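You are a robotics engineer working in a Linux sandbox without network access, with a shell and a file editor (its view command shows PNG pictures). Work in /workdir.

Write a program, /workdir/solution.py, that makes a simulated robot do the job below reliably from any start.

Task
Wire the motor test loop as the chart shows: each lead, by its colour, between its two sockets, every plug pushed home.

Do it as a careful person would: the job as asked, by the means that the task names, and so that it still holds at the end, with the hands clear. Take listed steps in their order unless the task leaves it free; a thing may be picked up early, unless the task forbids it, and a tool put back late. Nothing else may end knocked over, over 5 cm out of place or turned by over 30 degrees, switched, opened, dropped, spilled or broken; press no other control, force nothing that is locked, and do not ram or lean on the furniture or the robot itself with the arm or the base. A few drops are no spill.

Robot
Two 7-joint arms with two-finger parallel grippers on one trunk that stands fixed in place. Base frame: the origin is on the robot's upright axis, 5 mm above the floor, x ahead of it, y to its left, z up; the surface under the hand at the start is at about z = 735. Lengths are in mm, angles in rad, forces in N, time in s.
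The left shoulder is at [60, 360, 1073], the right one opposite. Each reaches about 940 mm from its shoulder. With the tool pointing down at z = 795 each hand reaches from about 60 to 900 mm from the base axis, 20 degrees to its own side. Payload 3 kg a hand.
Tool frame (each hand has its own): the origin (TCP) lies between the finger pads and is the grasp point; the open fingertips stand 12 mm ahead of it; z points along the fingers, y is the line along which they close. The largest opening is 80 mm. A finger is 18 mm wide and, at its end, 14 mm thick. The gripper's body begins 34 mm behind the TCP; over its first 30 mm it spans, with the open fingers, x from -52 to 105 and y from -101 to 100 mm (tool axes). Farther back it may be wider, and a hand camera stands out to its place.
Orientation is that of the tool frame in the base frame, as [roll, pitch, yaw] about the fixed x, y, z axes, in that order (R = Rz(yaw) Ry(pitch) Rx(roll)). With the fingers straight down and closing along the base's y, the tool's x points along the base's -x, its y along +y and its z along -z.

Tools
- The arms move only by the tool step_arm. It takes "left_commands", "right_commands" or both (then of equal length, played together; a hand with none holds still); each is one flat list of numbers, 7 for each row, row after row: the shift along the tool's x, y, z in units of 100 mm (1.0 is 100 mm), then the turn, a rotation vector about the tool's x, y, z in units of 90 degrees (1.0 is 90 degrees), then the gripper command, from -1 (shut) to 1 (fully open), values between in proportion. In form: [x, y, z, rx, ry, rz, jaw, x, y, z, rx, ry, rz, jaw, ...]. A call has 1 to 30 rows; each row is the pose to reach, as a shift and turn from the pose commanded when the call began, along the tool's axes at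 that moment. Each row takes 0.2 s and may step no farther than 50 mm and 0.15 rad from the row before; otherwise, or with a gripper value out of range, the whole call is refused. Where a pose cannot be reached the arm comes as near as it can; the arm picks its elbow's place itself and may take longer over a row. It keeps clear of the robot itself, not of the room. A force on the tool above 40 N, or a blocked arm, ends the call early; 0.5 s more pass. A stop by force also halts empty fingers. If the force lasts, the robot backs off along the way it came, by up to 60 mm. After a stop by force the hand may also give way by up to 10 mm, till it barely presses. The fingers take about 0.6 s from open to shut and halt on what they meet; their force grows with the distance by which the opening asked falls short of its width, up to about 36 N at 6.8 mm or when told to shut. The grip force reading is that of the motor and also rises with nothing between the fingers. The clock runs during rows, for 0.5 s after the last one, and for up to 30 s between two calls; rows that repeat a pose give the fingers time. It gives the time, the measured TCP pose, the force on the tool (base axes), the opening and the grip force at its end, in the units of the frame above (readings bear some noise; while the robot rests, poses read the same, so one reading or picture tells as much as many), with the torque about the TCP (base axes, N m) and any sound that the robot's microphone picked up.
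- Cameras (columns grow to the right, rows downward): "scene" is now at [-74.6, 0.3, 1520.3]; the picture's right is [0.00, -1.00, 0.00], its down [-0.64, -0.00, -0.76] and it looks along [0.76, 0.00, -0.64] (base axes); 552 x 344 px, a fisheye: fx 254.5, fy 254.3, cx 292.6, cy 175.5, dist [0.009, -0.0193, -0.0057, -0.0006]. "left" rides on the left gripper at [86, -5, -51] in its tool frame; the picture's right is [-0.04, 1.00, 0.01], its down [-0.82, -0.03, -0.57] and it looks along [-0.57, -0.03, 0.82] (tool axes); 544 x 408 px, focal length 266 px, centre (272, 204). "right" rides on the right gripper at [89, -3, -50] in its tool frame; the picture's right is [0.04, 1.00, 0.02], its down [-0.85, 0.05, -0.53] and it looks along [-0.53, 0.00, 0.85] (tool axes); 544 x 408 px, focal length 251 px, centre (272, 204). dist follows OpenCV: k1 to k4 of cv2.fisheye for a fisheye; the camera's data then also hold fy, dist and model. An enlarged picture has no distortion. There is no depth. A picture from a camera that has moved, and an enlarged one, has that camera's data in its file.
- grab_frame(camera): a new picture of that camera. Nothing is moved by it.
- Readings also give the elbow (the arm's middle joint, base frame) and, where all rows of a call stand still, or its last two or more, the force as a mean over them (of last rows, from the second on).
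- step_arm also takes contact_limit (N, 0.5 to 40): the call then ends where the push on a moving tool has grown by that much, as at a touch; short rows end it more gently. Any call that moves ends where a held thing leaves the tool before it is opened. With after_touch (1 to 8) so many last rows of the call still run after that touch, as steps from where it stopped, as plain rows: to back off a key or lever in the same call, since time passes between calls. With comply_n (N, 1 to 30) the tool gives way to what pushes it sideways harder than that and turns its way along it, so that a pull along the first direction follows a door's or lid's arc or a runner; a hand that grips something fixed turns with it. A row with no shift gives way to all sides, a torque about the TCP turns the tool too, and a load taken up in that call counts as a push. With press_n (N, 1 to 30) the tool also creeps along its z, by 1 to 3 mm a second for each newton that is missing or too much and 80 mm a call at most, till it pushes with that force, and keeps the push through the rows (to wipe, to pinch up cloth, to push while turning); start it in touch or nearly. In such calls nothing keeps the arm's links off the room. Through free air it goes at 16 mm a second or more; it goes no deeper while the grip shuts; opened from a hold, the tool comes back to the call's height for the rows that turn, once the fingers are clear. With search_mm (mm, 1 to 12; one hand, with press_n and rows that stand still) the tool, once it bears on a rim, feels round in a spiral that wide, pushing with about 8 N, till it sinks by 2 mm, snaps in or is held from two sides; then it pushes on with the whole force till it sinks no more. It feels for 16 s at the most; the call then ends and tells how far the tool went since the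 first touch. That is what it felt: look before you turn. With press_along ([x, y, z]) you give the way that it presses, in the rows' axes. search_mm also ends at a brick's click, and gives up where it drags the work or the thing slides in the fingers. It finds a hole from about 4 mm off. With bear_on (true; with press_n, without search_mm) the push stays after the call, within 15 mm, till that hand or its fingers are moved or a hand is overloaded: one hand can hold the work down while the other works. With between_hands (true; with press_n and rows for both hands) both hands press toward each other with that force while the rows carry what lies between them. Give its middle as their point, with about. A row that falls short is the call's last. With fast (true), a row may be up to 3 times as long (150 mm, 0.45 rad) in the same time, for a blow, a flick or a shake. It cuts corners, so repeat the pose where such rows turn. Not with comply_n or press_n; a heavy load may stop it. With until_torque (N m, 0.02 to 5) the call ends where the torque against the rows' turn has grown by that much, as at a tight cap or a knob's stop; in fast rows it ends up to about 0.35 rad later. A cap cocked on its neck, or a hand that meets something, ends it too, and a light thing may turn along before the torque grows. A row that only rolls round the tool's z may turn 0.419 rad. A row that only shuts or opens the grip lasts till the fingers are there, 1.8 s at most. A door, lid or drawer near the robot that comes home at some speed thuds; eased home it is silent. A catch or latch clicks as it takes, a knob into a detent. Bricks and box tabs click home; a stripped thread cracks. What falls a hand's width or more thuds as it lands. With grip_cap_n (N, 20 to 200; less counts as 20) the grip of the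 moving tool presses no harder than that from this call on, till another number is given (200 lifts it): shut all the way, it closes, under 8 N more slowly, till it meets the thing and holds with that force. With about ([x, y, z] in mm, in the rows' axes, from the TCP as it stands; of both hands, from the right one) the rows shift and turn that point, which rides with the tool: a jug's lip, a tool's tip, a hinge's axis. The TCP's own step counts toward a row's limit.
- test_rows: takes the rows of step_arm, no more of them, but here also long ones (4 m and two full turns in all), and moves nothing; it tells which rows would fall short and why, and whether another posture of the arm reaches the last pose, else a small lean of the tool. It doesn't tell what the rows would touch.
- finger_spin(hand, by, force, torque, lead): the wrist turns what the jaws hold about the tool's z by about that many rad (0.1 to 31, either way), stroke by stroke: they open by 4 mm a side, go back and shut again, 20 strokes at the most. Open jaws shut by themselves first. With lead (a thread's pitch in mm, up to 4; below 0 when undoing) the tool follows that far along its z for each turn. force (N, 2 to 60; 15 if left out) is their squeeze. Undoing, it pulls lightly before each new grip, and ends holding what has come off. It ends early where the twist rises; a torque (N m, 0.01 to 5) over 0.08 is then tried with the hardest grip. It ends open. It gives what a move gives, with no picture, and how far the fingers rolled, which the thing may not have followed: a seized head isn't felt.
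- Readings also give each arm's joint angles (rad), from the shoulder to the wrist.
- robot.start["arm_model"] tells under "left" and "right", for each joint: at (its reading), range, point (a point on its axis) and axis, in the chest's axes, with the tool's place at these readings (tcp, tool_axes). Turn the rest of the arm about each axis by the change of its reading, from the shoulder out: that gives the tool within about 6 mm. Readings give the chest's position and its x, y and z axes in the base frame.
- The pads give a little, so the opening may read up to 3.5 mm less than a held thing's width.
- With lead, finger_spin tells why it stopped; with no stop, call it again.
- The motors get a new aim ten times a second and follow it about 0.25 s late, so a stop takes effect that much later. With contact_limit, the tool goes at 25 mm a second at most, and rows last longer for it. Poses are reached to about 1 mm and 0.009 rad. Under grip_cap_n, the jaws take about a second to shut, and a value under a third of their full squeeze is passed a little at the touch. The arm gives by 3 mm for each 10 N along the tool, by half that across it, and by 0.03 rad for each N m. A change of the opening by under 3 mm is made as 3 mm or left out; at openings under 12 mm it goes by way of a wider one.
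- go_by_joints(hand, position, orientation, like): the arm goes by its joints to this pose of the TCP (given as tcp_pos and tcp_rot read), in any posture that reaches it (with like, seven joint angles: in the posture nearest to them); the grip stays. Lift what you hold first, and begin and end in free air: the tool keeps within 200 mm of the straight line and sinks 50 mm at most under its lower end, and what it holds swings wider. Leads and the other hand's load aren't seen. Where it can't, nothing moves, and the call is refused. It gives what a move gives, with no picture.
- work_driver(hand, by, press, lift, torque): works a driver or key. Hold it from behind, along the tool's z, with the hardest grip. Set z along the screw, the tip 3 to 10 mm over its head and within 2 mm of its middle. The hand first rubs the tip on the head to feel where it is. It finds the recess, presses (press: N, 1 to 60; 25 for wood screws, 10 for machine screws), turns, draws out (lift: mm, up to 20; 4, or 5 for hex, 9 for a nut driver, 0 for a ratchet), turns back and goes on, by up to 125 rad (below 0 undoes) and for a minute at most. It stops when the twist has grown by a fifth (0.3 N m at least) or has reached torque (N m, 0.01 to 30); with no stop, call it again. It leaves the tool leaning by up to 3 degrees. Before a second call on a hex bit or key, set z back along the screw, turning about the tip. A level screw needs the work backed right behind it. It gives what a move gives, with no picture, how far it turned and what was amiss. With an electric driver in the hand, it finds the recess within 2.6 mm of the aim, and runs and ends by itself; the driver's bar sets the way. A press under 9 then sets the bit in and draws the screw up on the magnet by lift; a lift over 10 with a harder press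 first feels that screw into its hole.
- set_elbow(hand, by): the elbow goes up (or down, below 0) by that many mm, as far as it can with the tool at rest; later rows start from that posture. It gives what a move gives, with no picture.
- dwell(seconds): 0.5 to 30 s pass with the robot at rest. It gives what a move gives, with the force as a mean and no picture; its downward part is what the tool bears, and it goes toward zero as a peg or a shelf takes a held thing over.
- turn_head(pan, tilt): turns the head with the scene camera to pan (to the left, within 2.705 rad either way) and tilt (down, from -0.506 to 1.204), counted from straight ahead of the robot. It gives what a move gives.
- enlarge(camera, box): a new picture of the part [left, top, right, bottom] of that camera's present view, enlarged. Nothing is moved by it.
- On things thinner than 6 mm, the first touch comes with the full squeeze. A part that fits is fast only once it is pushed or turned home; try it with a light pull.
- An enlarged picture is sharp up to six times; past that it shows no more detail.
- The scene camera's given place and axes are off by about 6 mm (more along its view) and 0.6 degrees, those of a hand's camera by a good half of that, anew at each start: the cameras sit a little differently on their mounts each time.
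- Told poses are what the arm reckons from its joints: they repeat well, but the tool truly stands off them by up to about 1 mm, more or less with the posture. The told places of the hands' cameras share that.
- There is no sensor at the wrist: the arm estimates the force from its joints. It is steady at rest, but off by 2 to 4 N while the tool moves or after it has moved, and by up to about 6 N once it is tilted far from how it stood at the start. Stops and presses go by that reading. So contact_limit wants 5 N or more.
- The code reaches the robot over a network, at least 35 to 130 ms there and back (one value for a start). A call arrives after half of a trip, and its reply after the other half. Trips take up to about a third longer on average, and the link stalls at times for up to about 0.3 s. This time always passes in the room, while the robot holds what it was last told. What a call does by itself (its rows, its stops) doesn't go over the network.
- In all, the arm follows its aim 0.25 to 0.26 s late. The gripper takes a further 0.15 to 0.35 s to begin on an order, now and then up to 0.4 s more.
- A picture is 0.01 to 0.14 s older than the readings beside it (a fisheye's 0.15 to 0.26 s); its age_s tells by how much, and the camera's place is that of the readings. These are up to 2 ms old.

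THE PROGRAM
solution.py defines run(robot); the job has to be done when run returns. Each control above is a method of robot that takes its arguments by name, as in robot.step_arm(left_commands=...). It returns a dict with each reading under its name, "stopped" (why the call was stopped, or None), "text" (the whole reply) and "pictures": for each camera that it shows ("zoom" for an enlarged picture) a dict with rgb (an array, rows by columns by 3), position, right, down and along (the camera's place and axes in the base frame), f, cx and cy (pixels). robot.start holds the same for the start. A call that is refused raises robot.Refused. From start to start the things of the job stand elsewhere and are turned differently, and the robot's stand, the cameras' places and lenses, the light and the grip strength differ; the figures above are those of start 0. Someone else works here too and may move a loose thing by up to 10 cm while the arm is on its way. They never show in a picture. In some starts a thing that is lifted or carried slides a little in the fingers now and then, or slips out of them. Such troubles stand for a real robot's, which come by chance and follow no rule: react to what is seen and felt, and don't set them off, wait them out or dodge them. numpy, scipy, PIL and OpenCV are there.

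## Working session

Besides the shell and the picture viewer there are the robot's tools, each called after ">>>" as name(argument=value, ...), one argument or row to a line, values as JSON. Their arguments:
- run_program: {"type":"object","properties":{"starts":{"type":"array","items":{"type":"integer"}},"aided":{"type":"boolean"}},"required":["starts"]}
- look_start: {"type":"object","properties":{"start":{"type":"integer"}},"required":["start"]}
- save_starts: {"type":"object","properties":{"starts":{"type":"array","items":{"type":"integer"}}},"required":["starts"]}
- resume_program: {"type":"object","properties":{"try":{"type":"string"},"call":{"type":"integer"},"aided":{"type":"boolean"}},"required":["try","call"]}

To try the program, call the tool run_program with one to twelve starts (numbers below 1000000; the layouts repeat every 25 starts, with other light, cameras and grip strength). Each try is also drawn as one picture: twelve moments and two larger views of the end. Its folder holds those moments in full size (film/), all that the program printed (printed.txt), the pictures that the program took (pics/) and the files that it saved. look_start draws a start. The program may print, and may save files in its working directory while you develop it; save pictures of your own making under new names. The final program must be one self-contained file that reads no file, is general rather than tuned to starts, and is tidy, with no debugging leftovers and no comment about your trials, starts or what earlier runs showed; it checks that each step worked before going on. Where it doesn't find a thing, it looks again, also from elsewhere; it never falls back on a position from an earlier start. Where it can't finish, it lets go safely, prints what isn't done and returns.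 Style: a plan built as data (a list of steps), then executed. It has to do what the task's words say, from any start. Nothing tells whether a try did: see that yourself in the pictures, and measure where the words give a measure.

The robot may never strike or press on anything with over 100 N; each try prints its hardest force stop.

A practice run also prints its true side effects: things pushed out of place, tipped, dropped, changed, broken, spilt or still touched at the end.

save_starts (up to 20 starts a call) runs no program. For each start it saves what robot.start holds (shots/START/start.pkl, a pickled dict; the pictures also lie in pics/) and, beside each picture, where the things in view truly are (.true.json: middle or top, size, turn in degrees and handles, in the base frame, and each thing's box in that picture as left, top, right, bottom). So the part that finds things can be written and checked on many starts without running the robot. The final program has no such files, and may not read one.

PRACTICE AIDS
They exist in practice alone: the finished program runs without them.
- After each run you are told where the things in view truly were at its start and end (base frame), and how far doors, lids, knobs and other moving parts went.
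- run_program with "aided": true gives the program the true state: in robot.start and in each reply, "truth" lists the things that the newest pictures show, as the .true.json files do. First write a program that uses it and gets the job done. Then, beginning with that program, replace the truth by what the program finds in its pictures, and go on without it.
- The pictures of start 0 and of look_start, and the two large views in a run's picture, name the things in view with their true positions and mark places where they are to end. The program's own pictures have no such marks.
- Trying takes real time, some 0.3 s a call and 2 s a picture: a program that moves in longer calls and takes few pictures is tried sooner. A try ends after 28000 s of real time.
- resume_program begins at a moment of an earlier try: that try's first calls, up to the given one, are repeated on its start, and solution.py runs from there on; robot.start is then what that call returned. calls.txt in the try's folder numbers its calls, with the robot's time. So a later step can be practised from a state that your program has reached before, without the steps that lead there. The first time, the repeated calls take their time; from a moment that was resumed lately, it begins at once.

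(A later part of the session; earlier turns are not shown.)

>>> run_program(
  starts=[5,6,8,10,11,13,14,16],
  aided=true,
)

```text
start 5: the program ran to its end; ended at 920 s after 500 calls; force stops 0; side effects: none; picture: runs/022_start5/film.png
truly, at the start (base frame, mm): red test lead middle [721.0, 112.0, 753.0]; red plug middle [744.0, 322.0, 755.0], turned -64.0 degrees; red plug middle [690.0, -105.0, 755.0], turned 168.0 degrees; yellow test lead middle [574.0, -82.0, 754.0]; yellow plug middle [604.0, 147.0, 755.0], turned 169.0 degrees; yellow plug middle [605.0, -314.0, 755.0], turned 0.0 degrees; green test lead middle [738.0, -131.0, 752.0]; green plug middle [776.0, 100.0, 755.0], turned -178.0 degrees; green plug middle [718.0, -369.0, 755.0], turned 173.0 degrees; blue test lead middle [575.0, -150.0, 753.0]; blue plug middle [562.0, 76.0, 755.0], turned -19.0 degrees; blue plug middle [619.0, -367.0, 755.0], turned 135.0 degrees; black test lead middle [623.0, -21.0, 753.0]; black plug middle [730.0, 194.0, 755.0], turned 155.0 degrees; black plug middle [518.0, -234.0, 755.0], turned -81.0 degrees; orange fuse link middle [732.0, 397.0, 761.0], turned -57.0 degrees
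truly, at the end (base frame, mm): red test lead middle [681.0, 108.0, 760.0]; red plug middle [787.0, 21.0, 781.0], turned -98.0 degrees; red plug middle [806.0, 149.0, 781.0], turned -103.0 degrees; yellow test lead middle [670.0, -68.0, 762.0]; yellow plug middle [794.0, 65.0, 781.0], turned 81.0 degrees; yellow plug middle [750.0, -236.0, 781.0], turned -104.0 degrees; green test lead middle [626.0, -243.0, 760.0]; green plug middle [756.0, -192.0, 781.0], turned -98.0 degrees; green plug middle [731.0, -365.0, 781.0], turned -99.0 degrees; blue test lead middle [637.0, -200.0, 764.0]; blue plug middle [768.0, -108.0, 781.0], turned -98.0 degrees; blue plug middle [737.0, -321.0, 781.0], turned 83.0 degrees; black test lead middle [686.0, 66.0, 765.0]; black plug middle [775.0, -64.0, 781.0], turned 82.0 degrees; black dimmer knob middle [711.0, 454.0, 757.0], turned -108.0 degrees; orange fuse link middle [732.0, 397.0, 761.0], turned -57.0 degrees
truly, parts that move: brown spares box lid flap turns from 90 (shut) to 0 (open) degrees: 0 at the start, 0 to 0 on the way, 0 at the end; brown spares box left lid wing turns from 90 (shut) to 0 (open) degrees: 0 at the start, 0 to 0 on the way, 0 at the end; brown spares box lid turns from 90 (shut) to 0 (open) degrees: 0 at the start, 0 to 0 on the way, 0 at the end; brown spares box right lid wing turns from 90 (shut) to 0 (open) degrees: 0 at the start, 0 to 0 on the way, 0 at the end
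All leads are connected.

start 6: the program ran to its end; ended at 1741 s after 1073 calls; force stops 3, the hardest at 87 N; side effects: none; picture: runs/022_start6/film.png
truly, at the start (base frame, mm): red test lead middle [679.0, 44.0, 745.0]; red plug middle [654.0, 281.0, 748.0], turned 1.0 degrees; red plug middle [640.0, -183.0, 748.0], turned 147.0 degrees; yellow test lead middle [558.0, 55.0, 746.0]; yellow plug middle [616.0, 267.0, 749.0], turned -122.0 degrees; yellow plug middle [518.0, -178.0, 748.0], turned 7.0 degrees; green test lead middle [750.0, 101.0, 746.0]; green plug middle [729.0, 325.0, 748.0], turned -29.0 degrees; green plug middle [704.0, -125.0, 748.0], turned 160.0 degrees; blue test lead middle [602.0, -23.0, 745.0]; blue plug middle [579.0, 209.0, 748.0], turned -138.0 degrees; blue plug middle [604.0, -260.0, 748.0], turned 16.0 degrees; black test lead middle [730.0, -1.0, 745.0]; black plug middle [679.0, 233.0, 748.0], turned 168.0 degrees; black plug middle [749.0, -238.0, 748.0], turned 1.0 degrees; orange fuse link middle [675.0, 496.0, 755.0], turned -54.0 degrees
truly, at the end (base frame, mm): red test lead middle [641.0, 65.0, 751.0]; red plug middle [665.0, 137.0, 751.0], turned -140.0 degrees; red plug middle [771.0, 132.0, 773.0], turned -120.0 degrees; yellow test lead middle [609.0, 12.0, 752.0]; yellow plug middle [555.0, 214.0, 748.0], turned -160.0 degrees; yellow plug middle [776.0, -128.0, 774.0], turned -96.0 degrees; green test lead middle [653.0, -177.0, 755.0]; green plug middle [777.0, -83.0, 774.0], turned -88.0 degrees; green plug middle [775.0, -258.0, 774.0], turned -96.0 degrees; blue test lead middle [661.0, -109.0, 756.0]; blue plug middle [770.0, -214.0, 774.0], turned -80.0 degrees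; blue plug middle [777.0, 2.0, 774.0], turned 91.0 degrees; black test lead middle [668.0, 170.0, 754.0]; black plug middle [780.0, 307.0, 774.0], turned 90.0 degrees; orange fuse link middle [675.0, 496.0, 755.0], turned -54.0 degrees; black dimmer knob middle [661.0, 543.0, 750.0], turned -131.0 degrees
truly, parts that move: brown spares box lid flap turns from 90 (shut) to 0 (open) degrees: 0 at the start, 0 to 0 on the way, 0 at the end; brown spares box lid turns from 90 (shut) to 0 (open) degrees: 0 at the start, 0 to 0 on the way, 0 at the end; brown spares box left lid wing turns from 90 (shut) to 0 (open) degrees: 0 at the start, 0 to 0 on the way, 0 at the end; brown spares box right lid wing turns from 90 (shut) to 0 (open) degrees: 0 at the start, 0 to 0 on the way, 0 at the end
n row 2 (left hand): the force on the tool passed its limit at 87 N (the readings are from after the stop); the commanded pose is now the measured one); trying again
red lead: the fingers do not hold it (they are 0.0 mm apart); trying again
red lead: the left arm did not get there (stopped in row 2 (left hand): the force on the tool passed its limit at 58 N (the readings are from after the stop); the commanded pose is now the measured one); trying again
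red lead: the fingers do not hold it (they are 0.0 mm apart); trying again
red lead: a finger came down on something; trying again
red lead: it is caught on something; trying again
Could not plug in an end: 32 is not a number from 1 to 30
blue lead: the fingers do not hold it (they are 0.0 mm apart); trying again
blue lead: the fingers do not hold it (they are 0.0 mm apart); trying again
blue lead: the fingers do not hold it (they are 0.0 mm apart); trying again
blue lead: the fingers do not hold it (they are 0.0 mm apart); trying again
blue lead: it is caught on something; trying again
blue lead: the fingers do not hold it (they are 0.0 mm apart); trying again
red lead: it is caught on something; trying again
red lead: it is caught on something; trying again
red lead: it is caught on something; trying again
red lead: seen from close by, it cannot be taken there; trying again
red lead: it is caught on something; trying again
red lead: it is caught on something; trying again
blue lead: the fingers do not hold it (they are 0.0 mm apart); trying again
blue lead: the fingers do not hold it (they are 0.0 mm apart); trying again
yellow lead: seen from close by, it cannot be taken there; trying again
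yellow lead: seen from close by, it cannot be taken there; trying again
yellow lead: seen from close by, it cannot be taken there; trying again
blue lead: the right arm did not get there (stopped in row 2 (right hand): the force on the tool passed its limit at 54 N (the readings are from after the stop); the commanded pose is now the measured one); trying again
blue lead: it is caught on something; trying again
blue lead: it is caught on something; trying again
blue lead: the fingers do not hold it (they are 0.0 mm apart); trying again
blue lead: it is caught on something; trying again
Could not plug in an end: the leads have been moved often enough
Could not plug in an end: the leads have been moved often enough
Could not plug in an end: the leads have been moved often enough
Not done: the red, yellow, blue lead(s).

start 8: the program ran to its end; ended at 1079 s after 590 calls; force stops 1, the hardest at 47 N; side effects: none; picture: runs/022_start8/film.png
truly, at the start (base frame, mm): red test lead middle [665.0, 18.0, 737.0]; red plug middle [655.0, 255.0, 739.0], turned -172.0 degrees; red plug middle [660.0, -224.0, 739.0], turned -1.0 degrees; yellow test lead middle [558.0, 53.0, 736.0]; yellow plug middle [542.0, 281.0, 739.0], turned -40.0 degrees; yellow plug middle [579.0, -183.0, 739.0], turned 167.0 degrees; green test lead middle [755.0, 106.0, 736.0]; green plug middle [789.0, 328.0, 739.0], turned -20.0 degrees; green plug middle [770.0, -124.0, 739.0], turned 178.0 degrees; blue test lead middle [639.0, -12.0, 736.0]; blue plug middle [597.0, 212.0, 739.0], turned -142.0 degrees; blue plug middle [607.0, -250.0, 739.0], turned -13.0 degrees; black test lead middle [693.0, -68.0, 736.0]; black plug middle [692.0, 174.0, 739.0], turned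 -180.0 degrees; black plug middle [687.0, -307.0, 739.0], turned -179.0 degrees; orange fuse link middle [760.0, 415.0, 747.0], turned -129.0 degrees
truly, at the end (base frame, mm): red test lead middle [666.0, 146.0, 746.0]; red plug middle [788.0, 225.0, 766.0], turned 91.0 degrees; yellow test lead middle [680.0, -14.0, 748.0]; yellow plug middle [782.0, -165.0, 766.0], turned -92.0 degrees; green test lead middle [666.0, -191.0, 744.0]; green plug middle [780.0, -295.0, 766.0], turned 89.0 degrees; green plug middle [783.0, -120.0, 766.0], turned -91.0 degrees; blue test lead middle [665.0, -133.0, 746.0]; blue plug middle [780.0, -250.0, 766.0], turned -84.0 degrees; blue plug middle [784.0, -35.0, 766.0], turned -112.0 degrees; black test lead middle [675.0, 137.0, 745.0]; black plug middle [785.0, 10.0, 766.0], turned -87.0 degrees; black plug middle [789.0, 270.0, 766.0], turned 91.0 degrees; black dimmer knob middle [672.0, 508.0, 743.0], turned -59.0 degrees; cream outlet module middle [712.0, 598.0, 751.0], turned -91.0 degrees; brown spares box lid flap middle [686.0, -600.0, 736.0], turned to 0.0 degrees (shut 90.0, open 0.0)
truly, parts that move: brown spares box lid flap turns from 90 (shut) to 0 (open) degrees: 0 at the start, 0 to 0 on the way, 0 at the end; brown spares box left lid wing turns from 90 (shut) to 0 (open) degrees: 0 at the start, 0 to 0 on the way, 0 at the end; brown spares box lid turns from 90 (shut) to 0 (open) degrees: 0 at the start, 0 to 0 on the way, 0 at the end; brown spares box right lid wing turns from 90 (shut) to 0 (open) degrees: 0 at the start, 0 to 0 on the way, 0 at the end
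green lead: the right arm did not get there (stopped in row 6 (right hand): the force on the tool passed its limit at 47 N (the readings are from after the stop); the commanded pose is now the measured one); trying again
green lead: the fingers do not hold it (they are 0.0 mm apart); trying again
red lead: the fingers do not hold it (they are 0.0 mm apart); trying again
All leads are connected.

start 10: the program ran to its end; ended at 1926 s after 1121 calls; force stops 1, the hardest at 60 N; side effects: none; picture: runs/022_start10/film.png
truly, at the start (base frame, mm): red test lead middle [680.0, 160.0, 746.0]; red plug middle [567.0, 356.0, 749.0], turned -156.0 degrees; red plug middle [636.0, -50.0, 749.0], turned 139.0 degrees; yellow test lead middle [572.0, -30.0, 747.0]; yellow plug middle [596.0, 209.0, 749.0], turned 153.0 degrees; yellow plug middle [523.0, -260.0, 749.0], turned -35.0 degrees; green test lead middle [722.0, 151.0, 747.0]; green plug middle [640.0, 354.0, 749.0], turned -137.0 degrees; green plug middle [753.0, -59.0, 749.0], turned 30.0 degrees; blue test lead middle [549.0, -29.0, 746.0]; blue plug middle [536.0, 204.0, 749.0], turned -2.0 degrees; blue plug middle [596.0, -259.0, 749.0], turned -166.0 degrees; black test lead middle [755.0, -24.0, 746.0]; black plug middle [765.0, 219.0, 749.0], turned 177.0 degrees; black plug middle [725.0, -261.0, 749.0], turned -21.0 degrees; orange fuse link middle [662.0, 464.0, 757.0], turned -63.0 degrees
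truly, at the end (base frame, mm): red test lead middle [573.0, 141.0, 767.0]; red plug middle [565.0, 158.0, 752.0], turned 14.0 degrees; yellow test lead middle [669.0, 18.0, 762.0]; yellow plug middle [774.0, -124.0, 777.0], turned -92.0 degrees; green test lead middle [676.0, -209.0, 758.0]; green plug middle [773.0, -78.0, 777.0], turned 90.0 degrees; green plug middle [777.0, -254.0, 777.0], turned 91.0 degrees; blue test lead middle [654.0, -98.0, 755.0]; blue plug middle [776.0, -207.0, 777.0], turned -90.0 degrees; black test lead middle [664.0, 198.0, 763.0]; black plug middle [764.0, 312.0, 777.0], turned -86.0 degrees; black plug middle [770.0, 53.0, 777.0], turned 94.0 degrees; orange fuse link middle [662.0, 464.0, 757.0], turned -63.0 degrees; black dimmer knob middle [675.0, 519.0, 752.0], turned -107.0 degrees; brown spares box lid flap middle [698.0, -562.0, 745.0], turned to 0.0 degrees (shut 90.0, open 0.0); cream outlet module middle [676.0, 629.0, 763.0], turned -100.0 degrees
truly, parts that move: brown spares box lid flap turns from 90 (shut) to 0 (open) degrees: 0 at the start, 0 to 0 on the way, 0 at the end; brown spares box lid turns from 90 (shut) to 0 (open) degrees: 0 at the start, 0 to 0 on the way, 0 at the end; brown spares box right lid wing turns from 90 (shut) to 0 (open) degrees: 0 at the start, 0 to 0 on the way, 0 at the end; brown spares box left lid wing turns from 90 (shut) to 0 (open) degrees: 0 at the start, 0 to 0 on the way, 0 at the end
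Could not plug in an end: 32 is not a number from 1 to 30
red lead: it is caught on something; trying again
red lead: it is caught on something; trying again
red lead: seen from close by, it cannot be taken there; trying again
red lead: the fingers do not hold it (they are 0.0 mm apart); trying again
red lead: seen from close by, it cannot be taken there; trying again
red lead: a finger came down on something; trying again
red lead: a finger came down on something; trying again
red lead: it is caught on something; trying again
red lead: a finger came down on something; trying again
red lead: the fingers do not hold it (they are 0.0 mm apart); trying again
red lead: the fingers do not hold it (they are 0.0 mm apart); trying again
red lead: seen from close by, it cannot be taken there; trying again
red lead: the fingers do not hold it (they are 0.2 mm apart); trying again
red lead: a finger came down on something; trying again
red lead: seen from close by, it cannot be taken there; trying again
red lead: the fingers do not hold it (they are 0.0 mm apart); trying again
red lead: seen from close by, it cannot be taken there; trying again
red lead: it is caught on something; trying again
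red lead: it is caught on something; trying again
red lead: it is caught on something; trying again
red lead: it is caught on something; trying again
red lead: it is caught on something; trying again
red lead: a finger came down on something; trying again
red lead: it is caught on something; trying again
red lead: seen from close by, it cannot be taken there; trying again
red lead: a finger came down on something; trying again
red lead: it is caught on something; trying again
Could not plug in an end: the leads have been moved often enough
Could not plug in an end: the leads have been moved often enough
Could not plug in an end: the leads have been moved often enough
Could not plug in an end: the leads have been moved often enough
Not done: the red lead(s).

start 11: the program ran to its end; ended at 1565 s after 937 calls; force stops 0; side effects: none; picture: runs/022_start11/film.png
truly, at the start (base frame, mm): red test lead middle [685.0, -2.0, 751.0]; red plug middle [692.0, 223.0, 754.0], turned -143.0 degrees; red plug middle [646.0, -229.0, 754.0], turned 158.0 degrees; yellow test lead middle [527.0, -90.0, 751.0]; yellow plug middle [530.0, 141.0, 754.0], turned 12.0 degrees; yellow plug middle [558.0, -321.0, 754.0], turned -177.0 degrees; green test lead middle [750.0, -34.0, 751.0]; green plug middle [781.0, 198.0, 754.0], turned 28.0 degrees; green plug middle [705.0, -269.0, 757.0], turned 111.0 degrees; blue test lead middle [561.0, -51.0, 751.0]; blue plug middle [641.0, 161.0, 754.0], turned -35.0 degrees; blue plug middle [624.0, -258.0, 754.0], turned -137.0 degrees; black test lead middle [708.0, -125.0, 751.0]; black plug middle [748.0, 111.0, 754.0], turned 168.0 degrees; black plug middle [710.0, -337.0, 754.0], turned -24.0 degrees
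truly, at the end (base frame, mm): red test lead middle [674.0, 104.0, 762.0]; red plug middle [788.0, 39.0, 782.0], turned -96.0 degrees; red plug middle [804.0, 168.0, 782.0], turned -97.0 degrees; yellow test lead middle [674.0, -57.0, 762.0]; yellow plug middle [794.0, 86.0, 782.0], turned 83.0 degrees; yellow plug middle [760.0, -219.0, 782.0], turned -98.0 degrees; green test lead middle [668.0, -193.0, 761.0]; green plug middle [745.0, -349.0, 782.0], turned -94.0 degrees; green plug middle [765.0, -173.0, 782.0], turned -97.0 degrees; blue test lead middle [647.0, -188.0, 765.0]; blue plug middle [747.0, -301.0, 782.0], turned 85.0 degrees; blue plug middle [774.0, -90.0, 782.0], turned -98.0 degrees; black test lead middle [690.0, 76.0, 761.0]; black plug middle [780.0, -44.0, 782.0], turned 84.0 degrees; black plug middle [809.0, 215.0, 782.0], turned 84.0 degrees; black dimmer knob middle [723.0, 487.0, 757.0], turned -55.0 degrees
truly, parts that move: brown spares box lid flap turns from 90 (shut) to 0 (open) degrees: 0 at the start, 0 to 0 on the way, 0 at the end; brown spares box lid turns from 90 (shut) to 0 (open) degrees: 0 at the start, 0 to 0 on the way, 0 at the end; brown spares box left lid wing turns from 90 (shut) to 0 (open) degrees: 0 at the start, 0 to 0 on the way, 0 at the end; brown spares box right lid wing turns from 90 (shut) to 0 (open) degrees: 0 at the start, 0 to 0 on the way, 0 at the end
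Could not plug in an end: 32 is not a number from 1 to 30
blue lead: it is caught on something; trying again
blue lead: it is caught on something; trying again
blue lead: a finger came down on something; trying again
blue lead: it is caught on something; trying again
blue lead: a finger came down on something; trying again
blue lead: it is caught on something; trying again
blue lead: it is caught on something; trying again
blue lead: a finger came down on something; trying again
blue lead: it is caught on something; trying again
blue lead: it is caught on something; trying again
blue lead: it is caught on something; trying again
blue lead: a finger came down on something; trying again
blue lead: it is caught on something; trying again
blue lead: it is caught on something; trying again
blue lead: a finger came down on something; trying again
blue lead: it is caught on something; trying again
blue lead: it is caught on something; trying again
blue lead: a finger came down on something; trying again
blue lead: it is caught on something; trying again
blue lead: a finger came down on something; trying again
blue lead: it is caught on something; trying again
Could not plug in an end: 32 is not a number from 1 to 30
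Could not plug in an end: no lead can be taken as it lies
Could not plug in an end: no lead can be taken as it lies
Could not plug in an end: no lead can be taken as it lies
Not done: the blue lead(s).

start 13: the program ran to its end; ended at 1524 s after 1038 calls; force stops 0; side effects: none; picture: runs/022_start13/film.png
truly, at the start (base frame, mm): red test lead middle [626.0, 238.0, 751.0]; red plug middle [581.0, 458.0, 754.0], turned -131.0 degrees; red plug middle [668.0, 11.0, 754.0], turned -144.0 degrees; yellow test lead middle [567.0, 250.0, 753.0]; yellow plug middle [517.0, 468.0, 754.0], turned -26.0 degrees; yellow plug middle [575.0, 40.0, 754.0], turned -53.0 degrees; green test lead middle [679.0, 229.0, 751.0]; green plug middle [661.0, 468.0, 754.0], turned -11.0 degrees; green plug middle [762.0, 2.0, 754.0], turned -7.0 degrees; blue test lead middle [604.0, 101.0, 751.0]; blue plug middle [608.0, 331.0, 754.0], turned -22.0 degrees; blue plug middle [639.0, -134.0, 754.0], turned -171.0 degrees; black test lead middle [727.0, 80.0, 751.0]; black plug middle [695.0, 305.0, 754.0], turned 36.0 degrees; black plug middle [696.0, -155.0, 754.0], turned -171.0 degrees
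truly, at the end (base frame, mm): red test lead middle [621.0, 287.0, 768.0]; red plug middle [746.0, 264.0, 782.0], turned -76.0 degrees; red plug middle [717.0, 391.0, 781.0], turned 142.0 degrees; yellow test lead middle [665.0, 133.0, 767.0]; yellow plug middle [737.0, 310.0, 782.0], turned -79.0 degrees; yellow plug middle [791.0, 8.0, 782.0], turned -84.0 degrees; green test lead middle [676.0, -52.0, 762.0]; green plug middle [814.0, -120.0, 782.0], turned 103.0 degrees; blue test lead middle [609.0, 99.0, 751.0]; blue plug middle [607.0, 332.0, 754.0], turned -22.0 degrees; blue plug middle [650.0, -137.0, 754.0], turned 5.0 degrees; black test lead middle [599.0, 134.0, 760.0]; black plug middle [632.0, 195.0, 754.0], turned 76.0 degrees; black dimmer knob middle [558.0, 619.0, 757.0], turned -57.0 degrees; brown spares box left lid wing middle [700.0, -541.0, 750.0], turned to 0.0 degrees (shut 90.0, open 0.0); white switch module middle [723.0, 639.0, 768.0], turned -87.0 degrees
truly, parts that move: brown spares box left lid wing turns from 90 (shut) to 0 (open) degrees: 0 at the start, 0 to 0 on the way, 0 at the end; brown spares box lid flap turns from 90 (shut) to 0 (open) degrees: 0 at the start, 0 to 0 on the way, 0 at the end; brown spares box left back ear turns from 90 (shut) to 0 (open) degrees: 0 at the start, 0 to 0 on the way, 0 at the end; brown spares box lid turns from 90 (shut) to 0 (open) degrees: 0 at the start, 0 to 0 on the way, 0 at the end; brown spares box right lid wing turns from 90 (shut) to 0 (open) degrees: 0 at the start, 0 to 0 on the way, 0 at the end
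m 1 to 30
red lead: the fingers do not hold it (they are 0.0 mm apart); trying again
red lead: the fingers do not hold it (they are 0.0 mm apart); trying again
red lead: the fingers do not hold it (they are 0.0 mm apart); trying again
red lead: the fingers do not hold it (they are 0.0 mm apart); trying again
red lead: a finger came down on something; trying again
red lead: a finger came down on something; trying again
red lead: a finger came down on something; trying again
red lead: the fingers do not hold it (they are 0.0 mm apart); trying again
black lead: the fingers do not hold it (they are 0.0 mm apart); trying again
red lead: it is caught on something; trying again
black lead: it is caught on something; trying again
red lead: it is caught on something; trying again
red lead: the fingers do not hold it (they are 0.0 mm apart); trying again
black lead: a finger came down on something; trying again
red lead: the fingers do not hold it (they are 0.0 mm apart); trying again
black lead: the fingers do not hold it (they are 0.0 mm apart); trying again
red lead: a finger came down on something; trying again
black lead: the fingers do not hold it (they are 0.0 mm apart); trying again
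red lead: it is caught on something; trying again
black lead: the fingers do not hold it (they are 0.0 mm apart); trying again
red lead: the fingers do not hold it (they are 0.0 mm apart); trying again
black lead: a finger came down on something; trying again
red lead: the fingers do not hold it (they are 0.0 mm apart); trying again
black lead: it is caught on something; trying again
red lead: the fingers do not hold it (they are 0.0 mm apart); trying again
red lead: it is caught on something; trying again
black lead: a finger came down on something; trying again
red lead: a finger came down on something; trying again
red lead: a finger came down on something; trying again
black lead: a finger came down on something; trying again
red lead: a finger came down on something; trying again
black lead: the fingers do not hold it (they are 0.0 mm apart); trying again
black lead: it is caught on something; trying again
red lead: the fingers do not hold it (they are 0.0 mm apart); trying again
Could not plug in an end: the leads have been moved often enough
Could not plug in an end: the leads have been moved often enough
Could not plug in an end: the leads have been moved often enough
Could not plug in an end: the leads have been moved often enough
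Not done: the red, blue, black lead(s).

start 14: the program ran to its end; ended at 1673 s after 1096 calls; force stops 0; side effects: none; picture: runs/022_start14/film.png
truly, at the start (base frame, mm): red test lead middle [697.0, -53.0, 747.0]; red plug middle [655.0, 188.0, 750.0], turned 21.0 degrees; red plug middle [738.0, -293.0, 750.0], turned -172.0 degrees; yellow test lead middle [604.0, -37.0, 747.0]; yellow plug middle [556.0, 169.0, 751.0], turned 37.0 degrees; yellow plug middle [608.0, -260.0, 750.0], turned -136.0 degrees; green test lead middle [726.0, 92.0, 748.0]; green plug middle [700.0, 303.0, 750.0], turned -37.0 degrees; green plug middle [748.0, -144.0, 750.0], turned 175.0 degrees; blue test lead middle [552.0, 26.0, 747.0]; blue plug middle [583.0, 256.0, 750.0], turned 11.0 degrees; blue plug middle [506.0, -185.0, 750.0], turned -132.0 degrees; black test lead middle [694.0, -48.0, 748.0]; black plug middle [730.0, 174.0, 750.0], turned 166.0 degrees; black plug middle [667.0, -258.0, 750.0], turned -157.0 degrees
truly, at the end (base frame, mm): red test lead middle [655.0, 157.0, 758.0]; red plug middle [780.0, 228.0, 778.0], turned 88.0 degrees; yellow test lead middle [594.0, -43.0, 747.0]; yellow plug middle [491.0, 101.0, 750.0], turned -81.0 degrees; yellow plug middle [607.0, -263.0, 750.0], turned -141.0 degrees; green test lead middle [652.0, -169.0, 754.0]; green plug middle [755.0, -291.0, 778.0], turned 86.0 degrees; green plug middle [765.0, -114.0, 778.0], turned -93.0 degrees; blue test lead middle [651.0, -109.0, 758.0]; blue plug middle [758.0, -244.0, 778.0], turned 87.0 degrees; blue plug middle [770.0, -31.0, 778.0], turned -94.0 degrees; black test lead middle [678.0, 178.0, 761.0]; black plug middle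 [784.0, 276.0, 778.0], turned -93.0 degrees; black plug middle [773.0, 16.0, 778.0], turned -100.0 degrees; black dimmer knob middle [708.0, 490.0, 753.0], turned -102.0 degrees; brown spares box lid flap middle [652.0, -591.0, 746.0], turned to 0.0 degrees (shut 90.0, open 0.0)
truly, parts that move: brown spares box lid flap turns from 90 (shut) to 0 (open) degrees: 0 at the start, 0 to 0 on the way, 0 at the end; brown spares box left lid wing turns from 90 (shut) to 0 (open) degrees: 0 at the start, 0 to 0 on the way, 0 at the end; brown spares box lid turns from 90 (shut) to 0 (open) degrees: 0 at the start, 0 to 0 on the way, 0 at the end; brown spares box right lid wing turns from 90 (shut) to 0 (open) degrees: 0 at the start, 0 to 0 on the way, 0 at the end
again
black lead: it is caught on something; trying again
black lead: it is caught on something; trying again
black lead: the fingers do not hold it (they are 0.0 mm apart); trying again
black lead: the fingers do not hold it (they are 0.0 mm apart); trying again
green lead: it is caught on something; trying again
green lead: it is caught on something; trying again
black lead: the fingers do not hold it (they are 0.0 mm apart); trying again
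black lead: the fingers do not hold it (they are 0.0 mm apart); trying again
black lead: the fingers do not hold it (they are 0.0 mm apart); trying again
black lead: a finger came down on something; trying again
black lead: the fingers do not hold it (they are 0.0 mm apart); trying again
black lead: it is caught on something; trying again
black lead: the fingers do not hold it (they are 0.0 mm apart); trying again
black lead: it is caught on something; trying again
Could not plug in an end: 32 is not a number from 1 to 30
red lead: the fingers do not hold it (they are 0.0 mm apart); trying again
black lead: the fingers do not hold it (they are 0.0 mm apart); trying again
black lead: the fingers do not hold it (they are 0.0 mm apart); trying again
red lead: the fingers do not hold it (they are 0.0 mm apart); trying again
black lead: a finger came down on something; trying again
red lead: the fingers do not hold it (they are 0.0 mm apart); trying again
black lead: it is caught on something; trying again
red lead: the fingers do not hold it (they are 0.0 mm apart); trying again
black lead: a finger came down on something; trying again
red lead: the fingers do not hold it (they are 0.0 mm apart); trying again
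black lead: a finger came down on something; trying again
red lead: the fingers do not hold it (they are 0.0 mm apart); trying again
black lead: it is caught on something; trying again
black lead: it is caught on something; trying again
red lead: it is caught on something; trying again
red lead: the fingers do not hold it (they are 0.0 mm apart); trying again
black lead: the fingers do not hold it (they are 0.0 mm apart); trying again
black lead: the fingers do not hold it (they are 0.0 mm apart); trying again
black lead: the fingers do not hold it (they are 0.0 mm apart); trying again
Could not plug in an end: the leads have been moved often enough
Could not plug in an end: the leads have been moved often enough
Could not plug in an end: the leads have been moved often enough
Not done: the red, yellow, black lead(s).

start 16: the program ran to its end; ended at 1653 s after 1006 calls; force stops 0; side effects: none; picture: runs/022_start16/film.png
truly, at the start (base frame, mm): red test lead middle [644.0, 32.0, 739.0]; red plug middle [734.0, 232.0, 742.0], turned -163.0 degrees; red plug middle [612.0, -189.0, 742.0], turned -5.0 degrees; yellow test lead middle [591.0, -50.0, 741.0]; yellow plug middle [628.0, 185.0, 742.0], turned 170.0 degrees; yellow plug middle [527.0, -265.0, 742.0], turned -52.0 degrees; green test lead middle [744.0, 42.0, 739.0]; green plug middle [806.0, 268.0, 742.0], turned 27.0 degrees; green plug middle [643.0, -180.0, 742.0], turned 155.0 degrees; blue test lead middle [564.0, -136.0, 739.0]; blue plug middle [566.0, 108.0, 742.0], turned 178.0 degrees; blue plug middle [556.0, -380.0, 742.0], turned 1.0 degrees; black test lead middle [697.0, -88.0, 738.0]; black plug middle [734.0, 154.0, 742.0], turned 168.0 degrees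; black plug middle [670.0, -331.0, 742.0], turned -4.0 degrees
truly, at the end (base frame, mm): red test lead middle [664.0, 49.0, 750.0]; red plug middle [776.0, -27.0, 770.0], turned 79.0 degrees; red plug middle [801.0, 101.0, 770.0], turned 79.0 degrees; yellow test lead middle [583.0, -52.0, 739.0]; yellow plug middle [629.0, 186.0, 742.0], turned 172.0 degrees; yellow plug middle [542.0, -289.0, 742.0], turned -13.0 degrees; green test lead middle [629.0, -253.0, 751.0]; green plug middle [704.0, -410.0, 770.0], turned 76.0 degrees; green plug middle [737.0, -236.0, 770.0], turned -103.0 degrees; blue test lead middle [588.0, -283.0, 755.0]; blue plug middle [563.0, -363.0, 744.0], turned -146.0 degrees; blue plug middle [748.0, -154.0, 770.0], turned 79.0 degrees; black test lead middle [640.0, -119.0, 758.0]; black plug middle [754.0, -106.0, 769.0], turned -110.0 degrees; black dimmer knob middle [758.0, 397.0, 744.0], turned -138.0 degrees; brown spares box lid flap middle [564.0, -695.0, 738.0], turned to 0.0 degrees (shut 90.0, open 0.0)
truly, parts that move: brown spares box lid flap turns from 90 (shut) to 0 (open) degrees: 0 at the start, 0 to 0 on the way, 0 at the end; brown spares box lid turns from 90 (shut) to 0 (open) degrees: 0 at the start, 0 to 0 on the way, 0 at the end; brown spares box left lid wing turns from 90 (shut) to 0 (open) degrees: 0 at the start, 0 to 0 on the way, 0 at the end; brown spares box right lid wing turns from 90 (shut) to 0 (open) degrees: 0 at the start, 0 to 0 on the way, 0 at the end
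Could not plug in an end: 32 is not a number from 1 to 30
black lead: it is caught on something; trying again
black lead: it is caught on something; trying again
black lead: it is caught on something; trying again
black lead: a finger came down on something; trying again
black lead: seen from close by, it cannot be taken there; trying again
black lead: it is caught on something; trying again
black lead: a finger came down on something; trying again
black lead: seen from close by, it cannot be taken there; trying again
green lead: seen from close by, it cannot be taken there; trying again
green lead: seen from close by, it cannot be taken there; trying again
black lead: a finger came down on something; trying again
black lead: it is caught on something; trying again
black lead: the fingers do not hold it (they are 2.5 mm apart); trying again
black lead: seen from close by, it cannot be taken there; trying again
black lead: seen from close by, it cannot be taken there; trying again
black lead: seen from close by, it cannot be taken there; trying again
black lead: seen from close by, it cannot be taken there; trying again
black lead: the fingers do not hold it (they are 0.0 mm apart); trying again
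black lead: the fingers do not hold it (they are 0.0 mm apart); trying again
black lead: the fingers do not hold it (they are 0.0 mm apart); trying again
black lead: the fingers do not hold it (they are 0.0 mm apart); trying again
black lead: the fingers do not hold it (they are 0.0 mm apart); trying again
black lead: the fingers do not hold it (they are 0.0 mm apart); trying again
black lead: seen from close by, it cannot be taken there; trying again
black lead: a finger came down on something; trying again
black lead: it is caught on something; trying again
Could not plug in an end: 32 is not a number from 1 to 30
blue lead: it is caught on something; trying again
Could not plug in an end: the leads have been moved often enough
Could not plug in an end: the leads have been moved often enough
Could not plug in an end: the leads have been moved often enough
Not done: the yellow, blue, black lead(s).
```

```bash
cd /workdir && for s in 5 6 8 10 11 13 14 16; do echo "=== $s"; grep -n -B4 -A1 "REFUSED" runs/022_start$s/trace.txt | cut -c1-220 | head -24; done
```

```text
=== 5
=== 6
47-267  463    saw [([-144, -208], -117, 0.91), ([-136, 258], 84, 0.8)] [[-136, 259, 5, 90], [-145, -209, 5, 90]]
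48-270  467    do p66 red R at [-141, -201] lead -118 hand -118 tilt 44 op 22 front 19 cost 1.0/3.2 -> socket 3 top [-103, -200] land [-105, -40] -21
49-276  477    took rise -0.2 op 9.4 grip 24
50-287  537    insert p68 True nose 0.2 [[-9.6, 0.5, 0.3], [-3.2, 1.1, 1.6]]
51:289  540 REFUSED step_arm 32 is not a number from 1 to 30
52-289  540 PRINT Could not plug in an end: 32 is not a number from 1 to 30
--
104-484  843    saw [([-133, -199], -31, 0.77)] [[-10, -22, 31, 91]]
105-487  848    do p111 blue R at [-139, -195] lead -32 hand -32 tilt 30 op 22 front 19 cost 0.0/0.0 -> socket 8
106-493  858    took rise -0.1 op 9.0 grip 24
107-502  888    insert p113 True nose -0.3 [[-9.7, 0.8, 0.1], [-4.2, 1.5, 2.2]]
108:504  891 REFUSED step_arm 32 is not a number from 1 to 30
109-504  891 PRINT Could not plug in an end: 32 is not a number from 1 to 30
=== 8
=== 10
38-272  503    saw [([-206, 330], 138, 0.9), ([-145, -75], -130, 0.83)] [[-206, 332, 5, 90], [-146, -76, 5, 90]]
39-275  506    do p83 red L at [-199, 326] lead 138 hand 138 tilt 30 op 22 front 19 cost 0.0/0.5 -> socket 3 top [-103, 280] land [-85, 190] 11
40-281  515    took rise -0.1 op 9.2 grip 45
41-292  574    insert p85 True nose 1.0 [[-9.9, -0.1, -0.2], [-4.3, -0.8, 1.2]]
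42:294  577 REFUSED step_arm 32 is not a number from 1 to 30
43-294  577 PRINT Could not plug in an end: 32 is not a number from 1 to 30
=== 11
77-399  800    saw [([-160, -245], -21, 0.88)] [[-160, -244, 5, 90], [-11, -23, 33, 90]]
78-402  803    do p95 blue R at [-169, -242] lead -21 hand -21 tilt 30 op 22 front 19 cost 0.0/0.0 -> socket 8
79-408  812    took rise -0.5 op 9.3 grip 43
80-417  843    insert p97 True nose 0.3 [[-9.5, 0.8, -0.1], [-3.9, 2.1, -0.8]]
81:419  846 REFUSED step_arm 32 is not a number from 1 to 30
82-419  846 PRINT Could not plug in an end: 32 is not a number from 1 to 30
--
208-900 1505    saw [([-107, -302], -51, 0.89)] [[-108, -302, 5, 90], [-11, -23, 33, 90]]
209-903 1508    do p189 blue R at [-114, -296] lead -53 hand -53 tilt 30 op 22 front 19 cost 0.0/0.0 -> socket 8
210-909 1518    took rise -0.5 op 9.3 grip 43
211-918 1548    insert p191 True nose 0.3 [[-9.3, 1.3, -0.2], [-3.4, 1.8, 1.0]]
212:920 1550 REFUSED step_arm 32 is not a number from 1 to 30
213-920 1550 PRINT Could not plug in an end: 32 is not a number from 1 to 30
=== 13
31-184  330    saw [([-148, 252], 11, 0.87)] [[-147, 255, 5, 90]]
32-187  334    do p49 red L at [-156, 252] lead 10 hand 10 tilt 30 op 22 front 19 cost 0.0/0.0 -> socket 1
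33-193  343    took rise -0.3 op 9.8 grip 24
34-202  372    insert p51 True nose 0.5 [[-9.6, 1.2, -0.5], [-3.7, 0.8, 1.2]]
35:204  375 REFUSED step_arm 32 is not a number from 1 to 30
36-204  375 PRINT Could not plug in an end: 32 is not a number from 1 to 30
=== 14
13- 99  187    saw [([-181, 401], 66, 0.94)] [[-182, 400, 5, 90], [-11, 23, 33, 90]]
14-102  191    do p31 black L at [-184, 394] lead 68 hand 68 tilt 30 op 22 front 19 cost 0.0/0.0 -> socket 0
15-108  200    took rise 0.0 op 9.8 grip 27
16-117  232    insert p33 True nose -1.3 [[-8.6, -0.4, -0.6], [-4.0, 0.0, 0.0]]
17:119  235 REFUSED step_arm 32 is not a number from 1 to 30
18-119  235 PRINT Could not plug in an end: 32 is not a number from 1 to 30
--
139-612  958    saw [([-186, 402], 56, 0.92)] [[-11, 106, 33, 90], [-187, 401, 5, 90]]
140-615  961    do p130 red L at [-191, 395] lead 59 hand 59 tilt 30 op 22 front 19 cost 0.0/0.0 -> socket 1
141-621  969    took rise 0.1 op 9.8 grip 27
142-630 1003    insert p132 True nose -0.3 [[-13.2, 0.4, -0.5], [-3.7, 1.1, -0.1]]
143:632 1006 REFUSED step_arm 32 is not a number from 1 to 30
144-632 1006 PRINT Could not plug in an end: 32 is not a number from 1 to 30
=== 16
6- 66   93    saw [([-60, -212], -85, 0.98), ([-86, 276], 91, 0.97)] [[-86, 277, 5, 90], [-59, -211, 5, 90]]
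7- 69   98    do p25 black R at [-59, -203] lead -85 hand -33 tilt 44 op 56 front 19 cost 3.4/4.1 -> socket 4 top [-93, -200] land [-125, 110] 14
8- 75  108    took rise -0.7 op 9.2 grip 43
9- 85  151    insert p27 True nose 6.7 [[-6.1, -0.1, -0.4]]
10: 87  154 REFUSED step_arm 32 is not a number from 1 to 30
11- 87  154 PRINT Could not plug in an end: 32 is not a number from 1 to 30
--
212-951 1518    saw [([-242, 198], 99, 0.93), ([-162, -280], -77, 0.93)] [[-243, 201, 5, 90], [-162, -281, 5, 90]]
213-954 1523    do p211 blue R at [-164, -272] lead -80 hand -80 tilt 30 op 22 front 19 cost 0.0/0.3 -> socket 5 top [-103, -270] land [-145, -310] -43
214-960 1532    took rise -0.9 op 9.2 grip 43
215-971 1590    insert p213 True nose 0.0 [[-9.6, 0.4, -0.1], [-3.9, 1.2, 1.8]]
216:973 1593 REFUSED step_arm 32 is not a number from 1 to 30
217-973 1593 PRINT Could not plug in an end: 32 is not a number from 1 to 30
```

```bash
cd /workdir && grep -h -E "push |insert|seat p" runs/022_start5/trace.txt runs/022_start8/trace.txt | cut -c1-200
```

```text
108  198    insert p30 True nose 0.0 [[-9.2, 0.2, -0.6], [-4.5, 1.3, 3.0]]
110  203    push True [[4.9, -0.4, -1.5], [4.8, -0.5, -1.3]]
114  208    seat p31 9 True 1.5 [[-128, -178, 6, 86], [-9, -282, 32, 89]]
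163  294    insert p41 True nose -0.0 [[-13.0, 0.4, 0.4], [-4.0, 1.1, 1.4]]
165  299    push True [[5.6, -0.4, -0.3], [5.5, -0.6, -0.3]]
169  304    seat p42 6 True 1.5 [[-10, -107, 32, 91], [-9, -282, 32, 90]]
196  377    insert p48 True nose -1.0 [[-13.1, 0.0, -0.3], [-4.9, 0.3, 2.0]]
198  382    push True [[5.7, -0.6, -1.3], [5.7, -0.4, -1.3]]
202  387    seat p49 3 True 1.5 [[-10, 108, 32, 90], [-177, 303, 6, 90]]
226  421    insert p55 True nose 0.5 [[-5.6, -0.0, 0.2]]
228  426    push True [[7.8, -0.2, 0.2], [7.7, -0.1, 0.1]]
232  431    seat p56 1 True 1.3 [[-9, 238, 32, 91]]
258  497    insert p62 True nose -0.2 [[-5.5, -0.2, -0.0]]
260  502    push True [[9.7, -0.3, -0.4], [9.6, -0.1, -0.5]]
264  506    seat p63 2 True 1.7 [[-9, 153, 32, 91], [-96, -50, 6, 90]]
289  543    insert p69 True nose 0.5 [[-12.5, 0.3, -0.0], [-4.4, 0.2, 0.6]]
291  548    push True [[5.6, 0.3, 0.0], [5.5, 0.2, -0.2]]
295  553    seat p70 7 True 1.5 [[-9, -151, 32, 91]]
346  668    insert p80 True nose 0.7 [[-12.4, 0.5, 0.5], [-3.5, 0.7, 3.2]]
348  673    push True [[4.8, 0.1, -1.7], [4.8, -0.2, -1.8]]
352  678    seat p81 5 True 1.3 [[-10, -22, 32, 90], [-106, -212, 6, 90]]
377  710    insert p87 True nose 0.8 [[-13.0, 0.1, -0.3], [-6.5, 0.3, -0.2]]
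379  716    push True [[8.1, 0.3, 0.6], [8.0, 0.3, 0.5]]
383  721    seat p88 8 True 0.8 [[-10, -237, 32, 91]]
434  827    insert p98 True nose -0.7 [[-13.1, -0.5, -0.2], [-3.9, 0.3, 1.4]]
436  832    push True [[5.3, -0.8, -1.1], [5.2, -0.6, -1.1]]
440  837    seat p99 4 True 1.5 [[-9, 23, 32, 90]]
468  882    insert p105 True nose 3.3 [[-14.4, -0.1, -0.6], [-9.0, -1.1, -2.8], [-8.0, -0.7, -3.6], [-8.0, -0.6, -3.7], [-3.2, -0.3, 0.3]]
470  887    push True [[9.5, 0.1, 0.8], [9.4, 0.1, 0.9]]
474  892    seat p106 0 True 1.0 [[-9, 23, 32, 90], [-9, 283, 32, 91]]
476  893    seat p107 0 True 1.0 [[-9, 23, 32, 90], [-9, 283, 32, 91]]
478  894    seat p108 1 True 1.5 [[-9, 238, 32, 90]]
480  896    seat p109 2 True 1.5 [[-9, 153, 32, 90], [-9, -151, 32, 90]]
482  897    seat p110 3 True 1.2 [[-10, 108, 32, 90], [-9, 238, 32, 90]]
484  898    seat p111 4 True 1.5 [[-9, 23, 32, 90]]
489  908    seat p112 5 True 1.3 [[-10, -22, 32, 90], [-10, -237, 32, 91]]
491  910    seat p113 6 True 1.5 [[-10, -107, 32, 90], [-9, -282, 32, 90]]
493  912    seat p114 7 True 1.8 [[-9, -151, 32, 90]]
495  913    seat p115 8 True 0.7 [[-10, -237, 32, 91]]
497  914    seat p116 9 True 1.5 [[-10, -107, 32, 90], [-9, -282, 32, 90]]
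168  297    insert p58 True nose -0.7 [[-4.4, 0.2, -0.4]]
170  302    push True [[4.2, 0.3, 0.1], [4.2, 0.1, -0.1]]
174  306    seat p59 6 True 1.0 [[-153, -258, 6, 79], [-10, -108, 31, 91]]
203  362    insert p65 False nose -0.5 [[-14.7, -0.4, -0.7], [-10.6, 0.5, 4.0], [-10.6, 0.6, 3.9], [-9.8, 0.8, 1.4], [-9.7, 0.8, 1.6], [-9.7, 0.7, 1.8]]
281  477    insert p79 True nose 0.0 [[-14.4, 0.6, -0.1], [-8.5, 0.4, 1.6], [-4.4, 0.2, -0.2]]
283  483    push True [[4.1, 0.5, -1.2], [4.0, 0.4, -1.4]]
287  488    seat p80 9 True 1.0 [[-10, -283, 31, 90], [-10, -108, 31, 90]]
313  552    insert p86 True nose 1.3 [[-5.8, -0.5, 0.2]]
315  557    push True [[6.2, -0.1, 0.5], [6.0, -0.0, 0.2]]
319  562    seat p87 4 True 1.2 [[-10, 22, 31, 91], [-134, 395, 4, 90]]
344  598    insert p93 True nose -1.2 [[-11.9, -0.5, 0.2], [-5.5, -0.4, 0.6]]
346  603    push True [[6.1, -0.2, -0.7], [6.0, -0.1, -0.8]]
350  609    seat p94 0 True 1.8 [[-10, 22, 31, 90], [-10, 282, 31, 91]]
399  727    insert p104 True nose -0.2 [[-12.7, -0.3, -0.2], [-1.8, -0.1, -2.4]]
401  732    push True [[2.8, -0.7, 0.1], [2.7, -0.6, 0.0]]
405  737    seat p105 3 True 2.0 [[-10, 107, 31, 90], [-170, 315, 4, 90]]
429  772    insert p111 True nose 0.0 [[-5.5, -0.8, -0.1]]
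431  777    push True [[5.9, 0.2, 0.2], [5.8, 0.3, 0.1]]
435  782    seat p112 1 True 1.7 [[-10, 107, 31, 90], [-10, 237, 31, 91]]
461  843    insert p118 True nose 0.5 [[-7.9, 0.6, -0.1]]
463  848    push True [[8.4, 0.0, 0.0], [8.2, -0.1, -0.2]]
467  853    seat p119 5 True 1.7 [[-124, -156, 5, 89], [-10, -23, 31, 90]]
491  888    insert p125 True nose -0.2 [[-5.8, 0.3, 0.0]]
493  894    push True [[6.0, -0.0, -0.9], [5.9, -0.1, -1.1]]
497  899    seat p126 8 True 1.0 [[-11, -238, 31, 90], [-10, -23, 31, 90]]
524  964    insert p132 True nose -0.5 [[-7.1, -0.4, -0.6]]
526  969    push True [[7.4, -0.6, 0.7], [7.3, -0.4, 0.6]]
530  974    seat p133 2 True 1.5 [[-10, 152, 31, 91], [-233, 0, 4, 90]]
555 1032    insert p139 True nose 1.2 [[-8.1, 0.5, 0.8], [-2.8, 1.0, 1.5]]
557 1037    push True [[4.6, 0.1, -1.1], [4.6, -0.2, -1.1]]
561 1042    seat p140 7 True 1.0 [[-10, -153, 31, 90]]
566 1051    seat p141 0 True 1.7 [[-10, 22, 31, 90], [-10, 282, 31, 90]]
568 1052    seat p142 1 True 1.8 [[-10, 107, 31, 90], [-10, 237, 31, 90]]
570 1054    seat p143 2 True 1.5 [[-10, 152, 31, 90], [-10, -153, 31, 90]]
572 1055    seat p144 3 True 1.8 [[-10, 107, 31, 90], [-10, 237, 31, 90]]
574 1057    seat p145 4 True 1.3 [[-10, 22, 31, 90], [-10, 282, 31, 90]]
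579 1066    seat p146 5 True 1.8 [[-11, -238, 31, 90], [-10, -23, 31, 90]]
581 1068    seat p147 6 True 1.0 [[-10, -283, 31, 90], [-10, -108, 31, 90]]
583 1069    seat p148 7 True 1.0 [[-10, -153, 31, 90]]
585 1070    seat p149 8 True 1.5 [[-11, -238, 31, 90], [-10, -23, 31, 90]]
587 1072    seat p150 9 True 1.0 [[-10, -283, 31, 90], [-10, -108, 31, 90]]
```

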